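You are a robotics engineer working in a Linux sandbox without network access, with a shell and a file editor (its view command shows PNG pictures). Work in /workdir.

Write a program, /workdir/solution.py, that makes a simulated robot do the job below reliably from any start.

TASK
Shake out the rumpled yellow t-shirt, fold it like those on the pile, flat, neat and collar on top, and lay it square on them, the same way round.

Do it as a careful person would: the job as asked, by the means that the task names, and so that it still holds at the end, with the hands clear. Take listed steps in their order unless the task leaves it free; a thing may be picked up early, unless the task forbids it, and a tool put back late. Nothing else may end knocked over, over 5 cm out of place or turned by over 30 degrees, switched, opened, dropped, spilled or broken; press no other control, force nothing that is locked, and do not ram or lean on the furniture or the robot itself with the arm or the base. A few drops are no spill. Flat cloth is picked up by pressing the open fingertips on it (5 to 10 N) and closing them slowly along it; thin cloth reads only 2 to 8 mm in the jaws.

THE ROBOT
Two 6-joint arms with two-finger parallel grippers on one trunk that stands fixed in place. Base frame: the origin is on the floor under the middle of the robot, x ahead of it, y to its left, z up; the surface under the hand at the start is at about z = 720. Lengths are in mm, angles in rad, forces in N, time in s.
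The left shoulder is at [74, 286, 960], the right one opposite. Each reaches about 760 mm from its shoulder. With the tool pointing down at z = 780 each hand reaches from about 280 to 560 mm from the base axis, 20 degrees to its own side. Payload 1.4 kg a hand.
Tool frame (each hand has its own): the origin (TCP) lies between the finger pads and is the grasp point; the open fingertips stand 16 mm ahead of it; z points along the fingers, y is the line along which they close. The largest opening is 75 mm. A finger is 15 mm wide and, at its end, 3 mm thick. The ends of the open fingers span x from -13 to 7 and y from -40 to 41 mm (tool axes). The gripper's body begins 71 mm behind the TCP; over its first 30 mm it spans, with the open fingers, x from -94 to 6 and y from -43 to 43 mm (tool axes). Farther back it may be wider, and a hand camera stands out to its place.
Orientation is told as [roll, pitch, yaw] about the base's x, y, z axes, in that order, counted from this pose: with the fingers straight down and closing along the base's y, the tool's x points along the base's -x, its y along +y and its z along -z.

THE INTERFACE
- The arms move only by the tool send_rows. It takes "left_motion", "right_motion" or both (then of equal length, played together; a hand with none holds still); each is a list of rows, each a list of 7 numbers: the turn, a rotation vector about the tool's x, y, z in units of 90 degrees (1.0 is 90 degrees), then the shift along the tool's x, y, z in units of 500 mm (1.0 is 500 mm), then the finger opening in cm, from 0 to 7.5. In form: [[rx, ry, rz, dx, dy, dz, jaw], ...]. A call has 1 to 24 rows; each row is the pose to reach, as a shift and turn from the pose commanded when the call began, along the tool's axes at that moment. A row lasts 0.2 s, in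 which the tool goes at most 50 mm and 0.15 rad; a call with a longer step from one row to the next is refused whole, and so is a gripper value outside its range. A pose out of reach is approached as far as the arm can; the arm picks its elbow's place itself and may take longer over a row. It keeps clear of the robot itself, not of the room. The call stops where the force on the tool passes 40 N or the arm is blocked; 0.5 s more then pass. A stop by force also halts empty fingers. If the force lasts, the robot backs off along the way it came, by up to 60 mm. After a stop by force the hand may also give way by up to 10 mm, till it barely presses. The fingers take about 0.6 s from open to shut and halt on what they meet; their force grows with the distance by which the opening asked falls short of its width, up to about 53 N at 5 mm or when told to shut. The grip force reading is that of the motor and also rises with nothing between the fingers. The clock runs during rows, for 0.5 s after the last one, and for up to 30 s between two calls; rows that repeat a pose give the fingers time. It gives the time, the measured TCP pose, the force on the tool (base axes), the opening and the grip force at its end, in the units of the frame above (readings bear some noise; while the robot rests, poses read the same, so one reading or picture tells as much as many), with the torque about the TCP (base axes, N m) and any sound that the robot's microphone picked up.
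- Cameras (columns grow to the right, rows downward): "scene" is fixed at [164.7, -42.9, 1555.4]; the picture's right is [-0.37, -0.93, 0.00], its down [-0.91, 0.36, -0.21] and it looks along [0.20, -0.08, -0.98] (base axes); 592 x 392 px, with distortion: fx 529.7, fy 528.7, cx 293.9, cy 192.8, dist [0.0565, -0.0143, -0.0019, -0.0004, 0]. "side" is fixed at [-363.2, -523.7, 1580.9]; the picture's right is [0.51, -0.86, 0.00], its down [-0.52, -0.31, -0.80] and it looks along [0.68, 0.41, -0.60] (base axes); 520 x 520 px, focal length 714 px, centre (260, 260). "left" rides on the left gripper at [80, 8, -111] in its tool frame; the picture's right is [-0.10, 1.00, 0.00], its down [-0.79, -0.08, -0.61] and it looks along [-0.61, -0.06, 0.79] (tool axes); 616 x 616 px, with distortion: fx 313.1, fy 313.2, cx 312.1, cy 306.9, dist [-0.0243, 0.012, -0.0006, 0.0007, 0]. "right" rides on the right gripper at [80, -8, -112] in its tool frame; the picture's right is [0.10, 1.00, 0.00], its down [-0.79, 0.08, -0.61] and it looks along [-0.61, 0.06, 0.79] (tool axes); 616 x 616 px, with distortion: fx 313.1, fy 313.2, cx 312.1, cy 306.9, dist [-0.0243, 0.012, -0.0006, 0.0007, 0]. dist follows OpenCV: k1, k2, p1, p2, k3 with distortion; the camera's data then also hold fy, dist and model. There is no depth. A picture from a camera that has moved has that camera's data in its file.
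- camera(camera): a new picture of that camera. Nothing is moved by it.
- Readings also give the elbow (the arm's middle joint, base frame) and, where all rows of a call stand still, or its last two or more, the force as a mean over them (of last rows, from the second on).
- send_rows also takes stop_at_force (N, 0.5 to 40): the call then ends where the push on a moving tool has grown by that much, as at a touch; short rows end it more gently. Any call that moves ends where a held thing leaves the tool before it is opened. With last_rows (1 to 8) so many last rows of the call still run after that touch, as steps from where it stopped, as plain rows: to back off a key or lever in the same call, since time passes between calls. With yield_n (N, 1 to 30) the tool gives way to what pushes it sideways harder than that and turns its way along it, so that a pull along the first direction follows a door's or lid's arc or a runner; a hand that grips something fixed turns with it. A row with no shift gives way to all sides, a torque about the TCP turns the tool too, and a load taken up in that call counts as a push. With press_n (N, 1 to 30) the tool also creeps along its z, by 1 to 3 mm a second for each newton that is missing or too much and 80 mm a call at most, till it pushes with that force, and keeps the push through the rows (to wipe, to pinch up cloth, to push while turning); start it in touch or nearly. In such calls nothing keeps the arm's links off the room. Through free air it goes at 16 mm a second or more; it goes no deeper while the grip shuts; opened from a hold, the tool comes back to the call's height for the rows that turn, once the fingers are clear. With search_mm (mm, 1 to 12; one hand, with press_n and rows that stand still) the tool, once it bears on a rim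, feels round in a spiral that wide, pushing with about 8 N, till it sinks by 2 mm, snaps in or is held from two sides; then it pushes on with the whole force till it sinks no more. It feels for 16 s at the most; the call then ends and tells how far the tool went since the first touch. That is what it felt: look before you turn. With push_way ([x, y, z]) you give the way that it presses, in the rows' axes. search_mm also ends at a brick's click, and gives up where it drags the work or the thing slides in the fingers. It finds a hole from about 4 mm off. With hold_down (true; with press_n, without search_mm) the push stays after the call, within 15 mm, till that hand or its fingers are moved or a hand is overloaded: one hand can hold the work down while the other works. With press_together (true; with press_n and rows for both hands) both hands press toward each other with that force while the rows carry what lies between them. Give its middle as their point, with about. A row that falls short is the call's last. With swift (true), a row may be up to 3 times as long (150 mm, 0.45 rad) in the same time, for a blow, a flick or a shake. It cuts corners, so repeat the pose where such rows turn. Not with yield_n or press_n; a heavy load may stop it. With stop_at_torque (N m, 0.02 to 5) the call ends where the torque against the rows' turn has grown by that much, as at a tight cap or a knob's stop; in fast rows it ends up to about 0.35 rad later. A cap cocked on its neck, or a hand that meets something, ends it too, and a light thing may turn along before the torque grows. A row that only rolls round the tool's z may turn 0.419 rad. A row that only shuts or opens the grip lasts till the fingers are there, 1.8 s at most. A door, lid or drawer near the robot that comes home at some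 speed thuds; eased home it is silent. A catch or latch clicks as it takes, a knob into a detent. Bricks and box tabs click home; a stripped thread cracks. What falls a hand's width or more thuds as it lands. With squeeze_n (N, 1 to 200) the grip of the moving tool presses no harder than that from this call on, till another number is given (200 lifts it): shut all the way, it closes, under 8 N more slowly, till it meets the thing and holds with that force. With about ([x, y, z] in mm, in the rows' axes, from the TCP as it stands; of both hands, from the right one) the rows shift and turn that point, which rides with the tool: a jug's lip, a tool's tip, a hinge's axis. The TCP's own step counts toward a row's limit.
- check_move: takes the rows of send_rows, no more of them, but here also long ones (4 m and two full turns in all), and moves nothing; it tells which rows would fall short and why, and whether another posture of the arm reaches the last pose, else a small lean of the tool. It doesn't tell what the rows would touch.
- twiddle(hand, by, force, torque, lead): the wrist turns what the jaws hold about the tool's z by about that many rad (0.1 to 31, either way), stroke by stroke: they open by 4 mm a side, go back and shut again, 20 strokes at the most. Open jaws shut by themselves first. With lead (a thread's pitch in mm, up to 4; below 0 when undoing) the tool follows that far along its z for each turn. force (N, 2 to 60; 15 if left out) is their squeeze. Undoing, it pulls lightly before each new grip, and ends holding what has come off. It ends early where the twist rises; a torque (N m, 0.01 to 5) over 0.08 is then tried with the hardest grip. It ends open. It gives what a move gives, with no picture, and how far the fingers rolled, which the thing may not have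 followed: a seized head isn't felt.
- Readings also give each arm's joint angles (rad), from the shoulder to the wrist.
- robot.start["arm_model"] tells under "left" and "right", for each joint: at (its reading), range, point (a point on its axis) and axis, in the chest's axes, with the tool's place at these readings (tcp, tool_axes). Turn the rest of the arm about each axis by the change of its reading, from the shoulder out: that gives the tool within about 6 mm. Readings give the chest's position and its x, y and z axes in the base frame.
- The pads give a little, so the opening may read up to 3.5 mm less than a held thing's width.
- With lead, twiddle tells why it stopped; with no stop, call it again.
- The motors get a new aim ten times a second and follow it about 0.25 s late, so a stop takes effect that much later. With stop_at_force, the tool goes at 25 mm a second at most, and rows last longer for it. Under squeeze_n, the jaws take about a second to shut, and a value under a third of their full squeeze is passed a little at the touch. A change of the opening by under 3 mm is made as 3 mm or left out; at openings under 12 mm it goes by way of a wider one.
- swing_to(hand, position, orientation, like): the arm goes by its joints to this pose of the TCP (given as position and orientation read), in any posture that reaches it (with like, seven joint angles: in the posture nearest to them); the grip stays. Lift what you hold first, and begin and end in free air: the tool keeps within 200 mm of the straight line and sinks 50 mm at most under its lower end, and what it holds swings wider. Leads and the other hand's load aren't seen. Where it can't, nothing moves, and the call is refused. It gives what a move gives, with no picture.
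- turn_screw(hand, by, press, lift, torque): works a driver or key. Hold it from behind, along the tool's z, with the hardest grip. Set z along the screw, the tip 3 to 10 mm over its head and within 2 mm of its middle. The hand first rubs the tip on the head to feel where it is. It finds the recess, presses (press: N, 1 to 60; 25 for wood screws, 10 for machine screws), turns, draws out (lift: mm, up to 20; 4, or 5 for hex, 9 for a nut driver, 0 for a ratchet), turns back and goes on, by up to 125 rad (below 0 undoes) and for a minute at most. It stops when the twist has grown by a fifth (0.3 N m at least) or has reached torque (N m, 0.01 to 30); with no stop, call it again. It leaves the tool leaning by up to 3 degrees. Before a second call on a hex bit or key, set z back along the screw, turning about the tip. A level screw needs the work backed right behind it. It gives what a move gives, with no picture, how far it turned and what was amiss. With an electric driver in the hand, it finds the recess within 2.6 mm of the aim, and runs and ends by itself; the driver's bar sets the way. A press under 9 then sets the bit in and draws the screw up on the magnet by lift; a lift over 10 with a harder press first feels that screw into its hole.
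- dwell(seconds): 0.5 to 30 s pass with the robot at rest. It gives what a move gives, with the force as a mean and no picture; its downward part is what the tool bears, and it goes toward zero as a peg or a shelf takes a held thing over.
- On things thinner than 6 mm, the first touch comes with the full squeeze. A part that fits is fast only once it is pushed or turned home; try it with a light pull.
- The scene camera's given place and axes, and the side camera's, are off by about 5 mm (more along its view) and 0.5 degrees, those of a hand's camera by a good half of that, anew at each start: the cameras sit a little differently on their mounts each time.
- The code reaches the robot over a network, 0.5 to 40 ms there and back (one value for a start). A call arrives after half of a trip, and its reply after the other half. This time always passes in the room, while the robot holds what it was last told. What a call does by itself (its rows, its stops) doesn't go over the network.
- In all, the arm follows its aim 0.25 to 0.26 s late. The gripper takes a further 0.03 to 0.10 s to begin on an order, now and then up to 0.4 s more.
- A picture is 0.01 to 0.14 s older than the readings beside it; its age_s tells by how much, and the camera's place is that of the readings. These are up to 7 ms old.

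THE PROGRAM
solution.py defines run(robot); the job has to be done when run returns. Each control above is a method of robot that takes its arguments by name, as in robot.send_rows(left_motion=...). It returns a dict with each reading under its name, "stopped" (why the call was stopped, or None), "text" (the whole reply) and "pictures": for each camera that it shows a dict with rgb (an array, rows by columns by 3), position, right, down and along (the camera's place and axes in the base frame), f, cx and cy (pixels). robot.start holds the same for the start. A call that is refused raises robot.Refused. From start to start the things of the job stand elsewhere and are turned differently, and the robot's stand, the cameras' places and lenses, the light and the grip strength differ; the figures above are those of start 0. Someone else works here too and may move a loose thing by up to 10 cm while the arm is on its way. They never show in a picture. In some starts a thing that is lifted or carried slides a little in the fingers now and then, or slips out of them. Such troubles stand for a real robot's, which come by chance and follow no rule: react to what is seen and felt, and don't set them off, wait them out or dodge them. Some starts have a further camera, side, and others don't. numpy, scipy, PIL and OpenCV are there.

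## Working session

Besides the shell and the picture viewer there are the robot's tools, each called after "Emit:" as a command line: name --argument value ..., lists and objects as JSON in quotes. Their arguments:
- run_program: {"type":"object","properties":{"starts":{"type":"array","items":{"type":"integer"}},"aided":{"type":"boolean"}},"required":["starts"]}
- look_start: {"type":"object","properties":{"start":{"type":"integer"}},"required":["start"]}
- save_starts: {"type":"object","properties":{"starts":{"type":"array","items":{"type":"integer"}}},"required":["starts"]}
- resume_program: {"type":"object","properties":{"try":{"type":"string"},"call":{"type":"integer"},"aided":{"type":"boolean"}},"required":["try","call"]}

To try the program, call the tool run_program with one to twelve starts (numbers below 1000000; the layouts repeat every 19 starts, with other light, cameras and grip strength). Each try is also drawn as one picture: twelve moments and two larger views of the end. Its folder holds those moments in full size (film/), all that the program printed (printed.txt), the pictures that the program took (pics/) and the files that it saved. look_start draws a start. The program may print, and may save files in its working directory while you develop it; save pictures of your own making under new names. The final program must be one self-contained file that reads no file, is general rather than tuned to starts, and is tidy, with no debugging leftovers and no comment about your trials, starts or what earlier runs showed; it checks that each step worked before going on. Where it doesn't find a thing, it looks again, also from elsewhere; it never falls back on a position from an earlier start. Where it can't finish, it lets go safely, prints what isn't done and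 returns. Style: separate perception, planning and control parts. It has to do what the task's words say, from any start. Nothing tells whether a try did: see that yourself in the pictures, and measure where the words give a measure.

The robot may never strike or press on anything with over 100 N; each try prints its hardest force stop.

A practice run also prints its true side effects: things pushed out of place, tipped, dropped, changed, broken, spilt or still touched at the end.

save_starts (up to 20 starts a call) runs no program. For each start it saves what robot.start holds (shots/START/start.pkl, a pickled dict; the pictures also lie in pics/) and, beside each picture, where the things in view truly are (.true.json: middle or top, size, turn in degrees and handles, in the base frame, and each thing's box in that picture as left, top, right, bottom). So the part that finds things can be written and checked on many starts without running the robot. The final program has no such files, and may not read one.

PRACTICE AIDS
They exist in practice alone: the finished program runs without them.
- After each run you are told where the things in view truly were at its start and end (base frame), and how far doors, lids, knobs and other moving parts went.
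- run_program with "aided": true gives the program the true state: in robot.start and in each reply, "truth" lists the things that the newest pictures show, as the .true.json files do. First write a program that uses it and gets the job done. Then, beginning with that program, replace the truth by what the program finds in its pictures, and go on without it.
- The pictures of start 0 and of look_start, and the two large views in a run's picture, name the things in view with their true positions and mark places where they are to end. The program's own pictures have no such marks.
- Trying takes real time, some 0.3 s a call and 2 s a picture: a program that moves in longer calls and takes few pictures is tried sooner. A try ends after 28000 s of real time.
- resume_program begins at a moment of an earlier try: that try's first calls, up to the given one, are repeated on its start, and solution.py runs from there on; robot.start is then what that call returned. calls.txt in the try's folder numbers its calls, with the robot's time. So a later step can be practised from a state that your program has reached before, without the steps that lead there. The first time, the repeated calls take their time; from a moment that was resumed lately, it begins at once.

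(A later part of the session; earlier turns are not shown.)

Emit:
run_program --starts '[114,116,118,120,121,124,125,126,128,129,130,131]' --aided true

```text
start 114: the program ran to its end; ended at 147 s after 85 calls; force stops 0; side effects: none; picture: runs/015_start114/film.png
truly, at the start (base frame, mm): yellow t-shirt middle [422.0, -74.0, 722.0], its own corners (two of the hem, then the upper outer ends) [[198.0, 102.0, 722.0], [183.0, -230.0, 722.0], [525.0, -332.0, 723.0], [548.0, 172.0, 723.0]], the middle of its top edge [625.0, -84.0, 722.0], 100% lying open; folded yellow t-shirt middle [371.0, -488.0, 751.0], turned -89.0 degrees; folded yellow t-shirt middle [369.0, -485.0, 730.0], turned -91.0 degrees; checked tea towel middle [364.0, 360.0, 733.0], its own corners [[203.0, 254.0, 721.0], [487.0, 213.0, 721.0], [517.0, 466.0, 721.0], [240.0, 479.0, 721.0]], 48% lying open
truly, at the end (base frame, mm): yellow t-shirt middle [373.0, -472.0, 772.0], its own corners (two of the hem, then the upper outer ends) [[451.0, -367.0, 762.0], [495.0, -488.0, 771.0], [404.0, -489.0, 773.0], [420.0, -494.0, 771.0]], the middle of its top edge [481.0, -484.0, 774.0], 29% lying open; folded yellow t-shirt middle [385.0, -479.0, 751.0], turned -84.0 degrees; checked tea towel middle [364.0, 360.0, 733.0], its own corners [[203.0, 254.0, 721.0], [487.0, 213.0, 721.0], [517.0, 466.0, 721.0], [240.0, 479.0, 721.0]], 48% lying open; folded yellow t-shirt middle [386.0, -470.0, 730.0], turned -86.0 degrees

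start 116: the program ran to its end; ended at 95 s after 57 calls; force stops 1, the hardest at 40 N; side effects: tee pile was pushed out of place; picture: runs/015_start116/film.png
truly, at the start (base frame, mm): yellow t-shirt middle [428.0, -19.0, 722.0], its own corners (two of the hem, then the upper outer ends) [[202.0, 154.0, 722.0], [192.0, -179.0, 722.0], [535.0, -275.0, 722.0], [550.0, 230.0, 723.0]], the middle of its top edge [631.0, -25.0, 722.0], 100% lying open; folded yellow t-shirt middle [371.0, -438.0, 751.0], turned -89.0 degrees; folded yellow t-shirt middle [369.0, -435.0, 730.0], turned -91.0 degrees; checked tea towel middle [364.0, 410.0, 733.0], its own corners [[203.0, 304.0, 721.0], [487.0, 264.0, 721.0], [517.0, 517.0, 721.0], [239.0, 529.0, 721.0]], 48% lying open
truly, at the end (base frame, mm): yellow t-shirt middle [434.0, 74.0, 727.0], its own corners (two of the hem, then the upper outer ends) [[204.0, 96.0, 722.0], [208.0, 15.0, 721.0], [544.0, 53.0, 725.0], [558.0, 27.0, 721.0]], the middle of its top edge [630.0, 81.0, 727.0], 52% lying open; checked tea towel middle [364.0, 410.0, 733.0], its own corners [[203.0, 304.0, 721.0], [487.0, 264.0, 721.0], [517.0, 517.0, 721.0], [239.0, 529.0, 721.0]], 48% lying open; folded yellow t-shirt middle [397.0, -219.0, 751.0], turned -91.0 degrees; folded yellow t-shirt middle [386.0, -229.0, 730.0], turned -90.0 degrees
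Not done: the arms were stopped: stopped in row 17 (right hand): the force on the tool passed its limit at 40 N (the readings are from after the stop); the commanded pose is now the measured one

start 118: the program ran to its end; ended at 144 s after 85 calls; force stops 0; side effects: none; picture: runs/015_start118/film.png
truly, at the start (base frame, mm): yellow t-shirt middle [456.0, -31.0, 722.0], its own corners (two of the hem, then the upper outer ends) [[216.0, 123.0, 722.0], [234.0, -209.0, 722.0], [584.0, -277.0, 723.0], [557.0, 227.0, 723.0]], the middle of its top edge [659.0, -20.0, 722.0], 100% lying open; folded yellow t-shirt middle [421.0, -438.0, 751.0], turned -89.0 degrees; folded yellow t-shirt middle [419.0, -435.0, 730.0], turned -91.0 degrees; checked tea towel middle [414.0, 410.0, 733.0], its own corners [[253.0, 304.0, 721.0], [537.0, 263.0, 721.0], [567.0, 516.0, 721.0], [290.0, 529.0, 721.0]], 48% lying open
truly, at the end (base frame, mm): yellow t-shirt middle [413.0, -428.0, 775.0], its own corners (two of the hem, then the upper outer ends) [[512.0, -353.0, 772.0], [510.0, -459.0, 770.0], [459.0, -445.0, 778.0], [443.0, -445.0, 781.0]], the middle of its top edge [522.0, -434.0, 763.0], 27% lying open; folded yellow t-shirt middle [421.0, -421.0, 751.0], turned -84.0 degrees; checked tea towel middle [414.0, 410.0, 733.0], its own corners [[253.0, 304.0, 721.0], [537.0, 263.0, 721.0], [567.0, 516.0, 721.0], [290.0, 529.0, 721.0]], 48% lying open; folded yellow t-shirt middle [429.0, -413.0, 730.0], turned -83.0 degrees

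start 120: the program ran to its end; ended at 165 s after 105 calls; force stops 0; side effects: none; picture: runs/015_start120/film.png
truly, at the start (base frame, mm): yellow t-shirt middle [396.0, 24.0, 722.0], its own corners (two of the hem, then the upper outer ends) [[161.0, 185.0, 722.0], [169.0, -148.0, 722.0], [517.0, -225.0, 723.0], [505.0, 279.0, 723.0]], the middle of its top edge [599.0, 29.0, 722.0], 100% lying open; folded yellow t-shirt middle [371.0, -388.0, 751.0], turned -89.0 degrees; folded yellow t-shirt middle [369.0, -385.0, 730.0], turned -91.0 degrees; checked tea towel middle [364.0, 460.0, 733.0], its own corners [[203.0, 354.0, 721.0], [487.0, 313.0, 721.0], [517.0, 566.0, 721.0], [240.0, 579.0, 721.0]], 48% lying open
truly, at the end (base frame, mm): yellow t-shirt middle [373.0, -372.0, 769.0], its own corners (two of the hem, then the upper outer ends) [[437.0, -233.0, 734.0], [488.0, -470.0, 735.0], [419.0, -375.0, 773.0], [445.0, -361.0, 766.0]], the middle of its top edge [470.0, -340.0, 769.0], 33% lying open; folded yellow t-shirt middle [382.0, -383.0, 751.0], turned -83.0 degrees; checked tea towel middle [364.0, 460.0, 733.0], its own corners [[203.0, 354.0, 721.0], [487.0, 313.0, 721.0], [517.0, 566.0, 721.0], [240.0, 579.0, 721.0]], 48% lying open; folded yellow t-shirt middle [382.0, -367.0, 730.0], turned -85.0 degrees

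start 121: the program ran to its end; ended at 166 s after 105 calls; force stops 0; side effects: tee pile was pushed out of place; picture: runs/015_start121/film.png
truly, at the start (base frame, mm): yellow t-shirt middle [403.0, -28.0, 722.0], its own corners (two of the hem, then the upper outer ends) [[169.0, 135.0, 722.0], [174.0, -198.0, 722.0], [522.0, -279.0, 723.0], [514.0, 226.0, 723.0]], the middle of its top edge [606.0, -25.0, 722.0], 100% lying open; folded yellow t-shirt middle [371.0, -438.0, 751.0], turned -89.0 degrees; folded yellow t-shirt middle [369.0, -435.0, 730.0], turned -91.0 degrees; checked tea towel middle [364.0, 410.0, 733.0], its own corners [[203.0, 304.0, 721.0], [487.0, 263.0, 721.0], [517.0, 516.0, 721.0], [240.0, 529.0, 721.0]], 48% lying open
truly, at the end (base frame, mm): yellow t-shirt middle [397.0, -431.0, 770.0], its own corners (two of the hem, then the upper outer ends) [[467.0, -331.0, 771.0], [496.0, -479.0, 772.0], [477.0, -434.0, 767.0], [448.0, -434.0, 767.0]], the middle of its top edge [504.0, -386.0, 763.0], 32% lying open; checked tea towel middle [364.0, 410.0, 733.0], its own corners [[203.0, 304.0, 721.0], [487.0, 263.0, 721.0], [517.0, 516.0, 721.0], [240.0, 529.0, 721.0]], 48% lying open; folded yellow t-shirt middle [423.0, -427.0, 751.0], turned -74.0 degrees; folded yellow t-shirt middle [422.0, -403.0, 730.0], turned -63.0 degrees
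Not done: the pile is not back in its place

start 124: the program ran to its end; ended at 44 s after 30 calls; force stops 0; side effects: none; picture: runs/015_start124/film.png
truly, at the start (base frame, mm): yellow t-shirt middle [401.0, 25.0, 722.0], its own corners (two of the hem, then the upper outer ends) [[159.0, 177.0, 722.0], [181.0, -156.0, 722.0], [532.0, -219.0, 723.0], [499.0, 284.0, 723.0]], the middle of its top edge [604.0, 38.0, 722.0], 100% lying open; folded yellow t-shirt middle [371.0, -388.0, 751.0], turned -89.0 degrees; folded yellow t-shirt middle [369.0, -385.0, 730.0], turned -91.0 degrees; checked tea towel middle [364.0, 460.0, 733.0], its own corners [[203.0, 354.0, 721.0], [487.0, 313.0, 721.0], [517.0, 566.0, 721.0], [240.0, 579.0, 721.0]], 48% lying open
truly, at the end (base frame, mm): yellow t-shirt middle [445.0, 64.0, 726.0], its own corners (two of the hem, then the upper outer ends) [[234.0, 129.0, 722.0], [215.0, -28.0, 726.0], [546.0, -166.0, 723.0], [565.0, 70.0, 721.0]], the middle of its top edge [641.0, 84.0, 722.0], 76% lying open; folded yellow t-shirt middle [371.0, -388.0, 751.0], turned -89.0 degrees; folded yellow t-shirt middle [369.0, -385.0, 730.0], turned -91.0 degrees; checked tea towel middle [364.0, 460.0, 733.0], its own corners [[203.0, 354.0, 721.0], [487.0, 313.0, 721.0], [517.0, 566.0, 721.0], [240.0, 579.0, 721.0]], 48% lying open
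Not done: the shirt is rumpled

start 125: the program ran to its end; ended at 170 s after 102 calls; force stops 0; side effects: none; picture: runs/015_start125/film.png
truly, at the start (base frame, mm): yellow t-shirt middle [554.0, -95.0, 722.0], its own corners (two of the hem, then the upper outer ends) [[325.0, 74.0, 722.0], [321.0, -259.0, 722.0], [666.0, -349.0, 723.0], [672.0, 156.0, 723.0]], the middle of its top edge [757.0, -98.0, 722.0], 100% lying open; checked tea towel middle [464.0, 360.0, 733.0], its own corners [[303.0, 254.0, 721.0], [587.0, 213.0, 721.0], [617.0, 466.0, 721.0], [340.0, 479.0, 721.0]], 48% lying open; folded yellow t-shirt middle [471.0, -488.0, 751.0], turned -89.0 degrees; folded yellow t-shirt middle [469.0, -485.0, 730.0], turned -91.0 degrees
truly, at the end (base frame, mm): yellow t-shirt middle [410.0, -505.0, 776.0], its own corners (two of the hem, then the upper outer ends) [[490.0, -400.0, 769.0], [474.0, -497.0, 763.0], [460.0, -471.0, 774.0], [434.0, -470.0, 790.0]], the middle of its top edge [522.0, -483.0, 763.0], 29% lying open; folded yellow t-shirt middle [441.0, -504.0, 751.0], turned -80.0 degrees; folded yellow t-shirt middle [434.0, -495.0, 730.0], turned -81.0 degrees; checked tea towel middle [464.0, 360.0, 733.0], its own corners [[303.0, 254.0, 721.0], [587.0, 213.0, 721.0], [617.0, 466.0, 721.0], [340.0, 479.0, 721.0]], 48% lying open

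start 126: the program ran to its end; ended at 142 s after 84 calls; force stops 0; side effects: tee pile was pushed out of place; picture: runs/015_start126/film.png
truly, at the start (base frame, mm): yellow t-shirt middle [384.0, -42.0, 722.0], its own corners (two of the hem, then the upper outer ends) [[154.0, 126.0, 722.0], [152.0, -207.0, 722.0], [497.0, -295.0, 723.0], [500.0, 209.0, 723.0]], the middle of its top edge [587.0, -43.0, 722.0], 100% lying open; checked tea towel middle [364.0, 410.0, 733.0], its own corners [[203.0, 304.0, 721.0], [487.0, 263.0, 721.0], [517.0, 516.0, 721.0], [240.0, 529.0, 721.0]], 48% lying open; folded yellow t-shirt middle [371.0, -438.0, 751.0], turned -89.0 degrees; folded yellow t-shirt middle [369.0, -435.0, 730.0], turned -91.0 degrees
truly, at the end (base frame, mm): yellow t-shirt middle [415.0, -413.0, 774.0], its own corners (two of the hem, then the upper outer ends) [[491.0, -347.0, 771.0], [526.0, -440.0, 771.0], [453.0, -412.0, 771.0], [466.0, -439.0, 772.0]], the middle of its top edge [526.0, -397.0, 765.0], 28% lying open; checked tea towel middle [364.0, 410.0, 733.0], its own corners [[203.0, 304.0, 721.0], [487.0, 263.0, 721.0], [517.0, 516.0, 721.0], [240.0, 529.0, 721.0]], 48% lying open; folded yellow t-shirt middle [427.0, -411.0, 751.0], turned -77.0 degrees; folded yellow t-shirt middle [425.0, -401.0, 730.0], turned -79.0 degrees

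start 128: the program ran to its end; ended at 93 s after 58 calls; force stops 1, the hardest at 40 N; side effects: tee pile was pushed out of place; picture: runs/015_start128/film.png
truly, at the start (base frame, mm): yellow t-shirt middle [394.0, -85.0, 722.0], its own corners (two of the hem, then the upper outer ends) [[168.0, 88.0, 722.0], [157.0, -244.0, 722.0], [501.0, -341.0, 723.0], [516.0, 163.0, 723.0]], the middle of its top edge [597.0, -92.0, 722.0], 100% lying open; folded yellow t-shirt middle [371.0, -488.0, 751.0], turned -89.0 degrees; folded yellow t-shirt middle [369.0, -485.0, 730.0], turned -91.0 degrees; checked tea towel middle [364.0, 360.0, 733.0], its own corners [[203.0, 254.0, 721.0], [487.0, 213.0, 721.0], [517.0, 466.0, 721.0], [240.0, 479.0, 721.0]], 48% lying open
truly, at the end (base frame, mm): yellow t-shirt middle [437.0, 68.0, 728.0], its own corners (two of the hem, then the upper outer ends) [[223.0, 83.0, 722.0], [214.0, -1.0, 722.0], [549.0, 43.0, 726.0], [546.0, 27.0, 721.0]], the middle of its top edge [633.0, 76.0, 722.0], 54% lying open; checked tea towel middle [364.0, 360.0, 733.0], its own corners [[203.0, 254.0, 721.0], [487.0, 213.0, 721.0], [517.0, 466.0, 721.0], [240.0, 479.0, 721.0]], 48% lying open; folded yellow t-shirt middle [356.0, -198.0, 751.0], turned -87.0 degrees; folded yellow t-shirt middle [354.0, -201.0, 730.0], turned -88.0 degrees
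Not done: the arms were stopped: stopped in row 20 (right hand): the force on the tool passed its limit at 40 N (the readings are from after the stop); the commanded pose is now the measured one

start 129: the program ran to its end; ended at 44 s after 29 calls; force stops 0; side effects: none; picture: runs/015_start129/film.png
truly, at the start (base frame, mm): yellow t-shirt middle [397.0, 70.0, 722.0], its own corners (two of the hem, then the upper outer ends) [[159.0, 228.0, 722.0], [172.0, -105.0, 722.0], [521.0, -178.0, 723.0], [502.0, 327.0, 723.0]], the middle of its top edge [600.0, 78.0, 722.0], 100% lying open; folded yellow t-shirt middle [371.0, -338.0, 751.0], turned -89.0 degrees; folded yellow t-shirt middle [369.0, -335.0, 730.0], turned -91.0 degrees; checked tea towel middle [364.0, 510.0, 733.0], its own corners [[203.0, 404.0, 721.0], [487.0, 363.0, 721.0], [517.0, 616.0, 721.0], [240.0, 629.0, 721.0]], 48% lying open
truly, at the end (base frame, mm): yellow t-shirt middle [450.0, 50.0, 729.0], its own corners (two of the hem, then the upper outer ends) [[250.0, 49.0, 729.0], [233.0, -23.0, 726.0], [558.0, -138.0, 725.0], [566.0, 46.0, 722.0]], the middle of its top edge [636.0, 99.0, 722.0], 67% lying open; folded yellow t-shirt middle [371.0, -338.0, 751.0], turned -89.0 degrees; checked tea towel middle [364.0, 510.0, 733.0], its own corners [[203.0, 404.0, 721.0], [487.0, 363.0, 721.0], [517.0, 616.0, 721.0], [240.0, 629.0, 721.0]], 48% lying open; folded yellow t-shirt middle [369.0, -335.0, 730.0], turned -91.0 degrees
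Not done: the shirt is rumpled

start 130: the program ran to its end; ended at 168 s after 100 calls; force stops 0; side effects: none; picture: runs/015_start130/film.png
truly, at the start (base frame, mm): yellow t-shirt middle [546.0, 68.0, 722.0], its own corners (two of the hem, then the upper outer ends) [[301.0, 214.0, 722.0], [330.0, -118.0, 722.0], [682.0, -173.0, 723.0], [639.0, 330.0, 723.0]], the middle of its top edge [748.0, 86.0, 722.0], 100% lying open; checked tea towel middle [464.0, 510.0, 733.0], its own corners [[303.0, 404.0, 721.0], [587.0, 363.0, 721.0], [617.0, 616.0, 721.0], [340.0, 629.0, 721.0]], 48% lying open; folded yellow t-shirt middle [471.0, -338.0, 751.0], turned -89.0 degrees; folded yellow t-shirt middle [469.0, -335.0, 730.0], turned -91.0 degrees
truly, at the end (base frame, mm): yellow t-shirt middle [460.0, -337.0, 772.0], its own corners (two of the hem, then the upper outer ends) [[559.0, -237.0, 768.0], [574.0, -393.0, 770.0], [505.0, -318.0, 779.0], [515.0, -346.0, 767.0]], the middle of its top edge [562.0, -334.0, 768.0], 30% lying open; folded yellow t-shirt middle [464.0, -339.0, 751.0], turned -86.0 degrees; folded yellow t-shirt middle [464.0, -333.0, 730.0], turned -85.0 degrees; checked tea towel middle [464.0, 510.0, 733.0], its own corners [[303.0, 404.0, 721.0], [587.0, 363.0, 721.0], [617.0, 616.0, 721.0], [340.0, 629.0, 721.0]], 48% lying open

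start 131: the program ran to its end; ended at 146 s after 87 calls; force stops 0; side effects: none; picture: runs/015_start131/film.png
truly, at the start (base frame, mm): yellow t-shirt middle [460.0, 110.0, 722.0], its own corners (two of the hem, then the upper outer ends) [[221.0, 266.0, 722.0], [236.0, -67.0, 722.0], [586.0, -137.0, 723.0], [563.0, 367.0, 723.0]], the middle of its top edge [663.0, 119.0, 722.0], 100% lying open; folded yellow t-shirt middle [371.0, -288.0, 751.0], turned -89.0 degrees; folded yellow t-shirt middle [369.0, -285.0, 730.0], turned -91.0 degrees; checked tea towel middle [364.0, 560.0, 733.0], its own corners [[203.0, 454.0, 721.0], [487.0, 413.0, 721.0], [517.0, 666.0, 721.0], [240.0, 679.0, 721.0]], 48% lying open
truly, at the end (base frame, mm): yellow t-shirt middle [350.0, -286.0, 772.0], its own corners (two of the hem, then the upper outer ends) [[473.0, -216.0, 767.0], [452.0, -336.0, 772.0], [386.0, -264.0, 773.0], [389.0, -330.0, 772.0]], the middle of its top edge [453.0, -270.0, 772.0], 30% lying open; folded yellow t-shirt middle [357.0, -275.0, 751.0], turned -82.0 degrees; folded yellow t-shirt middle [358.0, -270.0, 730.0], turned -83.0 degrees; checked tea towel middle [364.0, 560.0, 733.0], its own corners [[203.0, 454.0, 721.0], [487.0, 413.0, 721.0], [517.0, 666.0, 721.0], [240.0, 679.0, 721.0]], 48% lying open
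```

```bash
cd /workdir; ls; ls runs | tail -20; wc -l src/*.py; cat src/a_head.py src/b_see.py
```

```text
__pycache__
dev
m1.png
m2.png
pics
runs
shots
solution.py
src
start0
014_start17
014_start2
014_start3
014_start4
014_start5
014_start7
014_start8
014_start9
015_start114
015_start116
015_start118
015_start120
015_start121
015_start124
015_start125
015_start126
015_start128
015_start129
015_start130
015_start131
   62 src/a_head.py
  159 src/b_see.py
  110 src/c_reach.py
  144 src/d_arms.py
  244 src/e_job.py
   52 src/fake.py
   66 src/z_dev.py
  837 total
"""Fold the yellow t-shirt like those on the pile and lay it square on them.

The shirt is shaken out and laid front up, collar away from the robot. Both
sides are folded under along their length. The pile is slid within reach of
both hands, the strip is taken at its half line and drawn over the pile's far
edge, which turns the hem half under, and the pile is slid back to its place.

Lengths are in mm and angles in degrees unless noted. On the shirt, u runs from
the hem to the collar and v from the centre line to the left.
"""
import cv2
import numpy as np
from scipy import ndimage, optimize
from scipy.spatial.transform import Rotation

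TABLE_Z = 720
HANDS = ("left", "right")
SIDE = {"left": 1, "right": -1}

# The garment's pattern in (u, v), and the pile of two folded ones.
HALF_OUTLINE = [(0, 166.5), (257, 167), (247, 204), (338, 260), (408, 145), (440, 63), (451, 55), (437, 20)]
OUTLINE = np.array(HALF_OUTLINE + [(u, -v) for u, v in reversed(HALF_OUTLINE)])
FLOWER_U = 309
NECK_U = 436
PILE_LENGTH, PILE_WIDTH, PILE_HEIGHT = 229, 189, 42


class Failed(Exception):
    """A step did not work."""


def heading(yaw):
    return np.array([np.cos(np.radians(yaw)), np.sin(np.radians(yaw))])


def bearing(vector):
    return np.degrees(np.arctan2(vector[1], vector[0]))


def wrapped(angle):
    return (angle + 180) % 360 - 180


class Frame:
    """A place and a direction on the table."""

    def __init__(self, x, y, yaw):
        self.origin, self.yaw = np.array([x, y], float), wrapped(yaw)
        self.axes = np.array([heading(yaw), heading(yaw + 90)])

    def at(self, u, v=0):
        return self.place((u, v))

    def place(self, uv):
        return self.origin + np.asarray(uv, float) @ self.axes

    def local(self, xy):
        return (np.asarray(xy, float) - self.origin) @ self.axes.T

    def moved(self, u, v=0, turn=0):
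        return Frame(*self.at(u, v), self.yaw + turn)


# ---------------------------------------------------------------- perception

CELL = 2.0
MAP_CORNER = np.array([100.0, -720.0])
MAP_XY = MAP_CORNER + CELL * np.stack(np.mgrid[:400, :720], -1)


def project(picture, points):
    """Pixel places of points in the base frame; -10 where the camera cannot see them."""
    rays = points - np.asarray(picture["position"])
    depth = np.maximum(rays @ picture["along"], 1e-3)
    x, y = rays @ picture["right"] / depth, rays @ picture["down"] / depth
    k1, k2, p1, p2, k3 = picture.get("dist", np.zeros(5))
    r2 = x * x + y * y
    radial = 1 + k1 * r2 + k2 * r2 ** 2 + k3 * r2 ** 3
    column = (x * radial + 2 * p1 * x * y + p2 * (r2 + 2 * x * x)) * picture["f"] + picture["cx"]
    row = (y * radial + 2 * p2 * x * y + p1 * (r2 + 2 * y * y)) * picture.get("fy", picture["f"]) + picture["cy"]
    return np.where((r2 < 2.2)[..., None], np.stack([column, row], -1), -10).astype(np.float32)


def opened(mask, size):
    return cv2.morphologyEx(mask.astype(np.uint8), cv2.MORPH_OPEN, np.ones((size, size))) > 0


def raster(polygon):
    """The map cells inside a polygon on the table."""
    cells = np.round((polygon - MAP_CORNER)[:, ::-1] / CELL * 16).astype(np.int32)
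    return cv2.fillPoly(np.zeros(MAP_XY.shape[:2], np.uint8), [cells], 1, shift=4) > 0


class TopView:
    """A picture drawn onto the table's plane and sorted into shirt cloth, flower print and bare table."""

    def __init__(self, picture):
        self.eye = np.asarray(picture["position"], float)
        pixels = project(picture, np.dstack([MAP_XY, np.full(MAP_XY.shape[:2], TABLE_Z + 3.0)]))
        smooth = cv2.GaussianBlur(picture["rgb"].astype(np.float32), (0, 0), 0.7)
        self.rgb = cv2.remap(smooth, pixels[..., 0], pixels[..., 1], cv2.INTER_LINEAR)
        r, g, b = self.rgb.transpose(2, 0, 1)
        yellow = (r > 0.93 * g) & (g > 0.55 * r) & ((g - b > 0.36 * g + 6) | ((g > 240) & (g - b > 22)))
        yellow = opened(yellow, 3)
        purple = opened((b > 1.15 * g + 8) & (r > 1.04 * g + 3), 2)
        self.flower = purple & (ndimage.distance_transform_edt(~yellow) * CELL < 45)
        self.cloth = ndimage.binary_fill_holes(ndimage.binary_closing(yellow | self.flower, iterations=2))
        self.table = opened((g > 1.14 * r + 3) & (g > 0.95 * b), 2) & ~self.cloth
        self.patches, count = ndimage.label(opened(self.cloth, 5))
        self.areas = np.bincount(self.patches.ravel(), minlength=count + 1) * CELL ** 2
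        self.areas[0] = 0

    def apparent(self, xy, height):
        """Where a point this high over the table shows on the map."""
        return self.eye[:2] + (xy - self.eye[:2]) * (self.eye[2] - TABLE_Z) / (self.eye[2] - TABLE_Z - height)

    def points(self, mask, height=0):
        """The places of the masked cells, taken to be this high over the table."""
        return self.eye[:2] + (MAP_XY[mask] - self.eye[:2]) * (1 - height / (self.eye[2] - TABLE_Z))

    def large_patches(self):
        return [self.patches == label for label in np.nonzero(self.areas > 4000)[0]]

    def patch_near(self, xy):
        patches = self.large_patches()
        if not patches:
            raise Failed("no yellow cloth is in view")
        return min(patches, key=lambda patch: np.linalg.norm(MAP_XY[patch] - xy, axis=1).min())

    def fit(self, cloth, shape, guess, steps, penalty=lambda p: 0):
        """The parameters at which shape(parameters) covers most of the cloth and least of the table."""
        cost = self.table.astype(np.float32) - cloth
        for scale in (1, 0.4, 0.4):
            simplex = np.vstack([guess, guess + scale * np.diag(steps)])
            guess = optimize.minimize(lambda p: cost[raster(shape(p))].sum() + penalty(p), guess, method="Nelder-Mead",
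                                      options=dict(initial_simplex=simplex, xatol=0.3, fatol=2, maxfev=300)).x
        return guess

    def misfit(self, cloth, polygon):
        """The share of a polygon's area on which the picture disagrees with it."""
        inside = raster(polygon)
        wrong = opened(inside & self.table, 3).sum() + opened(cloth & ~inside, 3).sum()
        return wrong / inside.sum()


def pile_silhouette(view, pile, height=PILE_HEIGHT):
    a, b = PILE_LENGTH / 2, PILE_WIDTH / 2
    half = [(-a, b - 8), (8 - a, b), (a - 22, b), (a - 2, 55)]
    rim = pile.place(half + [(u, -v) for u, v in half])
    corners = np.vstack([view.apparent(rim, 8), view.apparent(rim, height - 6)])
    return cv2.convexHull(corners.astype(np.float32))[:, 0].astype(float)


def fit_pile(view, cloth, height=PILE_HEIGHT, expected=None):
    """The frame of the pile's middle, the misfit, and the share of the pile that is in view."""
    def shape(p):
        return pile_silhouette(view, Frame(*p), height)

    guess = np.r_[view.points(cloth, height / 2).mean(0), 0] if expected is None else np.r_[expected.origin, expected.yaw]
    best = view.fit(cloth, shape, guess, (25, 25, 10))
    inside = raster(shape(best))
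    return Frame(*best), view.misfit(cloth, shape(best)), (inside & cloth).sum() / inside.sum()


def flower_place(view, cloth, height=3):
    """The middle of the flower print, or None if too little of it shows."""
    petals = view.flower & cloth
    return view.points(petals, height).mean(0) if petals.sum() * CELL ** 2 > 1000 else None


def folded_outline(left=(300, 300), right=(300, 300)):
    """The outline with its sides folded away; each fold is given by its distance at hem and neck."""
    closed = np.vstack([OUTLINE, OUTLINE[:1]])
    along = np.linspace(0, len(OUTLINE), 12 * len(OUTLINE) + 1)
    u, v = (np.interp(along, np.arange(len(closed)), closed[:, k]) for k in (0, 1))
    return np.c_[u, np.clip(v, -np.interp(u, (0, NECK_U), right), np.interp(u, (0, NECK_U), left))]


class Lie:
    """How the shirt lies, front up, if it has this many of its sides folded under."""

    def __init__(self, view, cloth, flower, folds):
        def frame(p):
            return Frame(*p[:3]).moved(-FLOWER_U)

        def shape(p):
            return view.apparent(frame(p).place(folded_outline(*[p[3:]] * folds)), 3 * folds)

        def off_flower(p):
            return (4, 4, 0.5)[folds] * np.sum((p[:2] - flower) ** 2)

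        count = 5 if folds else 3
        guess = np.r_[flower, bearing(flower - view.points(cloth).mean(0)) * (folds != 1), 90, 90][:count]
        best = view.fit(cloth, shape, guess, (12, 12, 8, 15, 15)[:count], off_flower)
        self.folds, self.frame, self.misfit = folds, frame(best), view.misfit(cloth, shape(best))
        self.fold_distances, self.flower = best[3:], self.frame.local(flower)

    def fold_at(self, u):
        return np.interp(u, (0, NECK_U), self.fold_distances)


def read_lie(view, cloth):
    """The stage of folding that explains the picture, or None if the shirt is rumpled."""
    flower = flower_place(view, cloth, 6)
    if flower is None:
        return None
    lies = [Lie(view, cloth, flower, folds) for folds in range(3)]
    lies = [lie for lie in lies if np.all((lie.fold_distances > 66) & (lie.fold_distances < 120)) and lie.misfit < 0.08]
    return min(lies, key=lambda lie: lie.misfit, default=None)


def table_edge(view):
    """The x of the table's near edge, or of the nearest part of it that is in view."""
    columns = view.table.any(0)
    return np.percentile(MAP_XY[view.table.argmax(0)[columns], 0, 0], 15) - 12


def has_moved(cloth, now):
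    """Whether cloth that was seen before shows as bare table now."""
    return opened(cloth & now.table, 4).sum() > 0.025 * cloth.sum()
```

```bash
cd /workdir; cat src/c_reach.py src/d_arms.py
```

```text
# ------------------------------------------------------- planning: hand poses
# A hand's pose is told by its fingertips' place, its yaw and its lean, which is
# a vector in degrees that points the way the wrist is tipped from upright.

FINGERS_DOWN = np.diag([-1.0, 1.0, -1.0])
TIP_AHEAD = 16
HAND_HULL = np.array([[100, 0, -112], [100, 0, -150], [-94, 43, -87], [-94, -43, -87],
                      [6, 43, -87], [6, -43, -87], [-90, 0, -200], [0, 0, -200]], float)
LEAN_STEPS = np.array(sorted(np.mgrid[-90:91:2, -90:91:2].reshape(2, -1).T.tolist(), key=lambda l: np.hypot(*l)), float)


def attitude(yaw, lean):
    lean = np.radians(lean)
    tilt = Rotation.from_rotvec(np.stack([-lean[..., 1], lean[..., 0], 0 * lean[..., 0]], -1))
    return tilt.as_matrix() @ Rotation.from_euler("z", yaw, degrees=True).as_matrix() @ FINGERS_DOWN


def yaw_and_lean(axes):
    up = -axes[:, 2]
    out = np.hypot(*up[:2])
    lean = np.degrees(np.arctan2(out, up[2])) * up[:2] / max(out, 1e-9)
    upright = (attitude(0, lean) @ FINGERS_DOWN).T @ axes @ FINGERS_DOWN
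    return bearing(upright[:2, 0]), lean


def arm_margin(hand, tip, axes):
    """How far inside its reach and joint ranges the arm is, and the roll of its wrist (rad)."""
    upper_arm, forearm = 264, 252.2
    x, z = axes[..., :, 0], axes[..., :, 2]
    wrist = tip - 182.3 * z - 44 * x - [60, SIDE[hand] * 300, 960]
    radius = np.hypot(wrist[..., 0], wrist[..., 1])
    outward = wrist * [1, 1, 0] / radius[..., None]
    z_outward = (z * outward).sum(-1)
    pitch = np.arctan2(z_outward, z[..., 2]) % (2 * np.pi)
    out, up = radius - 20 - 74 * np.sin(pitch), wrist[..., 2] - 74 * np.cos(pitch)
    span = np.hypot(out, up)
    elbow = np.arccos(np.clip((span ** 2 - upper_arm ** 2 - forearm ** 2) / (2 * upper_arm * forearm), -1, 1))
    shoulder = np.arctan2(out, up) - np.arctan2(forearm * np.sin(elbow), upper_arm + forearm * np.cos(elbow))
    bend = pitch - shoulder - elbow - 0.24
    unrolled = outward * np.cos(pitch)[..., None] - np.sin(pitch)[..., None] * [0, 0, 1]
    roll = np.arctan2((np.cross(unrolled, x) * z).sum(-1), (unrolled * x).sum(-1))
    joints = np.minimum.reduce([1.47 - np.abs(bend), 2.75 - elbow, shoulder + 1.45, 1.95 - shoulder,
                                np.hypot(z_outward, z[..., 2]) - 0.2])
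    return np.minimum(506 - span, 200 * joints), roll


def pose_margin(hand, tip, axes):
    """Positive where the arm reaches the pose and the hand is clear of the table and the robot's base."""
    hull = tip + np.einsum("...ij,kj->...ki", axes, HAND_HULL)
    clear = np.minimum(hull[..., 2] - TABLE_Z - 18, np.maximum(hull[..., 0] - 167, hull[..., 2] - 885)).min(-1)
    return np.minimum(arm_margin(hand, tip, axes)[0], clear)


def feasible_lean(hand, tip, yaw, lean, level=False):
    """The lean nearest to the wished one that can be reached; with level, both fingertips stay equally high."""
    lean = np.array(lean, float)
    if pose_margin(hand, tip, attitude(yaw, lean)) >= 0:
        return lean
    leans = lean + (np.outer(sorted(range(-90, 91), key=abs), heading(yaw)) if level else LEAN_STEPS)
    leans = leans[np.hypot(*leans.T) < 85]
    margins = pose_margin(hand, tip, attitude(yaw, leans))
    return leans[np.argmax(np.minimum(margins, 0))]


def tool_pose(hand, tip, yaw, lean):
    """The TCP and the tool's axes, with the roll kept within the wrist's range."""
    axes = attitude(yaw, lean)
    for _ in range(3):
        roll = arm_margin(hand, tip, axes)[1]
        axes = axes @ Rotation.from_euler("z", np.clip(roll, -1.97, 1.97) - roll).as_matrix()
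    return tip - TIP_AHEAD * axes[:, 2], axes


def turn_between(first, second):
    return Rotation.from_matrix(second @ first.T).as_rotvec()


def plan_poses(starts, ways, step, level):
    """Tool poses that lead each hand from its (tip, yaw, lean) through its way points, in step with the other."""
    poses = {hand: [] for hand in ways}
    for goals in zip(*ways.values()):
        ends = {hand: (tip, yaw, feasible_lean(hand, tip, yaw, lean, level)) for hand, (tip, yaw, lean) in zip(ways, goals)}
        count = 1
        for hand, end in ends.items():
            shift = np.linalg.norm(tool_pose(hand, *starts[hand])[0] - tool_pose(hand, *end)[0])
            turn = np.hypot(end[1] - starts[hand][1], np.linalg.norm(end[2] - starts[hand][2]))
            count = max(count, int(np.ceil(max(shift / step, turn / 8))))
        for hand, end in ends.items():
            for share in np.arange(1, count) / count:
                tip, yaw, lean = (a + share * (b - a) for a, b in zip(starts[hand], end))
                poses[hand].append(tool_pose(hand, tip, yaw, feasible_lean(hand, tip, yaw, lean)))
            poses[hand].append(tool_pose(hand, *end))
        starts = ends
    return poses


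def subdivided(starts, poses):
    """The same poses, with more put in wherever a step is too long for one row."""
    rows = {hand: [] for hand in poses}
    for goals in zip(*poses.values()):
        steps = {hand: (p - starts[hand][0], turn_between(starts[hand][1], axes)) for hand, (p, axes) in zip(poses, goals)}
        count = max(int(max(np.linalg.norm(shift) / 49.5, np.linalg.norm(turn) / 0.148)) + 1 for shift, turn in steps.values())
        for hand, (shift, turn) in steps.items():
            p, axes = starts[hand]
            rows[hand] += [(p + share * shift, Rotation.from_rotvec(share * turn).as_matrix() @ axes)
                           for share in np.arange(1, count + 1) / count]
        starts = dict(zip(poses, goals))
    return rows


# ------------------------------------------------------------------- control

CLOTH_WIDTH = 1.2


def point(xy, height):
    return np.r_[xy, TABLE_Z + height]


class Arms:
    """Both arms: remembers what was commanded and turns planned poses into rows."""

    def __init__(self, robot):
        self.robot, self.reply = robot, robot.start
        self.command = {hand: self.measured(hand) for hand in HANDS}
        self.jaw = {hand: min(self.width(hand), 75) * (self.width(hand) > 14) for hand in HANDS}
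        self.holding = set()

    def measured(self, hand):
        axes = Rotation.from_euler("xyz", self.reply[hand + "_orientation"]).as_matrix() @ FINGERS_DOWN
        return np.array(self.reply[hand + "_position"], float), axes

    def width(self, hand):
        return self.reply[hand + "_grip_width"]

    def state(self, hand):
        """The commanded (tip, yaw, lean)."""
        tcp, axes = self.command[hand]
        return (tcp + TIP_AHEAD * axes[:, 2], *yaw_and_lean(axes))

    def tip(self, hand):
        """Where the fingertips are read to be."""
        tcp, axes = self.measured(hand)
        return tcp + TIP_AHEAD * axes[:, 2]

    def look(self, camera="scene"):
        return TopView(self.robot.camera(camera=camera)["pictures"][camera])

    def rows(self, hand, poses):
        tcp, axes = self.command[hand]
        return [np.r_[Rotation.from_matrix(axes.T @ turned).as_rotvec() / (np.pi / 2),
                      axes.T @ (place - tcp) / 500, self.jaw[hand] / 10].tolist() for place, turned in poses]

    def can_reach(self, hand, tip, yaw, lean):
        poses = [tool_pose(hand, place, yaw, feasible_lean(hand, place, yaw, lean, True)) for place in (tip + [0, 0, 45], tip)]
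        return "short" not in self.robot.check_move(**{hand + "_motion": self.rows(hand, poses)})["text"]

    def play(self, poses, **options):
        """Runs through the poses; fails if the arms are stopped, end far off or lose the cloth."""
        if not options.get("swift"):
            poses = subdivided(self.command, poses)
        for first in range(0, len(next(iter(poses.values()))), 24):
            part = {hand: poses[hand][first:first + 24] for hand in poses}
            self.reply = self.robot.send_rows(**{hand + "_motion": self.rows(hand, part[hand]) for hand in part}, **options)
            lagging = [hand for hand in part if np.linalg.norm(self.measured(hand)[0] - part[hand][-1][0]) > 35]
            for hand in part:
                cut_short = self.reply["stopped"] or "short" in self.reply["text"]
                self.command[hand] = self.measured(hand) if cut_short else part[hand][-1]
            if any(self.width(hand) < CLOTH_WIDTH / 2 for hand in self.holding):
                raise Failed("the cloth slipped from the fingers")
            if self.reply["stopped"]:
                raise Failed(f"the arms were stopped: {self.reply['stopped']}")
            if lagging and "press_n" not in options:
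                raise Failed(f"the {lagging[0]} hand did not get to its place")

    def move(self, ways, step=48, level=False, pause=0):
        """Leads each hand through its list of (tip, yaw, lean), step mm to the row."""
        poses = plan_poses({hand: self.state(hand) for hand in ways}, ways, step, level)
        self.play({hand: poses[hand] + poses[hand][-1:] * pause for hand in poses})

    def shifted(self, hand, *shifts):
        """Way points at these shifts from where the hand is, turned as it is."""
        tip, yaw, lean = self.state(hand)
        return [(tip + shift, yaw, lean) for shift in shifts]

    def set_jaws(self, hands, opening):
        self.jaw.update({hand: opening for hand in hands})
        self.holding -= set(hands)
        self.play({hand: [self.command[hand]] for hand in hands})

    def press(self, hand, force):
        """Lowers the hand until it bears on what is under it."""
        down = (self.command[hand][1].T @ [0, 0, -1]).tolist()
        for _ in range(3):
            self.play({hand: [self.command[hand]] * 4}, press_n=force, push_way=down)
            if self.reply[hand + "_wrist_force"][2] > 0.4 * force:
                return

    def rise(self, hand, height):
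        """Lifts the hand after a press, and takes over the height that the press has left it at."""
        tcp, axes = self.command[hand]
        self.play({hand: [(tcp + [0, 0, height * share], axes) for share in (1 / 3, 2 / 3, 1)]})
        tcp, axes = self.command[hand]
        self.command[hand] = (np.r_[tcp[:2], self.measured(hand)[0][2] + 2], axes)

    def hover(self, hand, xy, yaw, lean=(0, 0), opening=50, height=4):
        """Brings the open hand over a place where it is to pinch."""
        self.jaw[hand] = opening
        lean = feasible_lean(hand, point(xy, height), yaw, lean, level=True)
        self.move({hand: [(point(xy, height + 45), yaw, lean)]})

    def pinch(self, hand, xy, yaw, lean=(0, 0), opening=50, height=4, retreat=(0, 0)):
        """Presses the open fingertips on the cloth, closes them and lifts a little; each new try is further by retreat."""
        for attempt in range(3):
            place = xy + attempt * np.asarray(retreat)
            if self.jaw[hand] != opening or np.linalg.norm(self.state(hand)[0] - point(place, height + 45)) > 3:
                self.hover(hand, place, yaw, lean, opening, height)
            self.move({hand: [(point(place, height), yaw, lean)]}, step=25, level=True)
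            self.press(hand, 10)
            self.set_jaws([hand], 0)
            self.rise(hand, 24)
            if self.width(hand) > CLOTH_WIDTH:
                self.holding.add(hand)
                return
            self.set_jaws([hand], opening)
        raise Failed(f"the {hand} hand could not pinch the cloth")

    def let_go(self, hands, way_out):
        """Opens, draws the fingers out of the cloth along way_out and parks."""
        self.set_jaws(hands, 30)
        out = np.asarray(way_out)
        self.move({hand: self.shifted(hand, np.r_[14 * out, 10], np.r_[18 * out + [0, 8 * SIDE[hand]], 80]) + [parked(hand)]
                   for hand in hands})

    def park(self, hands=HANDS):
        """Takes the hands up and aside, out of the scene camera's view of the work."""
        away = [hand for hand in hands if np.linalg.norm(self.state(hand)[0] - parked(hand)[0]) > 20]
        if away:
            self.move({hand: self.shifted(hand, [0, 0, max(0, 840 - self.state(hand)[0][2])]) + [parked(hand)] for hand in away})

    def withdraw(self):
        """Lets go of whatever is held, low over the table, and parks one hand after the other."""
        held, self.holding = [hand for hand in HANDS if hand in self.holding], set()
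        if held:
            self.move({hand: self.shifted(hand, [0, 0, min(0, TABLE_Z + 90 - self.state(hand)[0][2])]) for hand in held}, step=35)
        self.set_jaws(HANDS, 50)
        for hand in sorted(HANDS, key=lambda hand: -self.state(hand)[0][0]):
            self.park([hand])


def parked(hand):
    return np.array([330.0, 420 * SIDE[hand], 885]), 20 * SIDE[hand], (0, 0)
```

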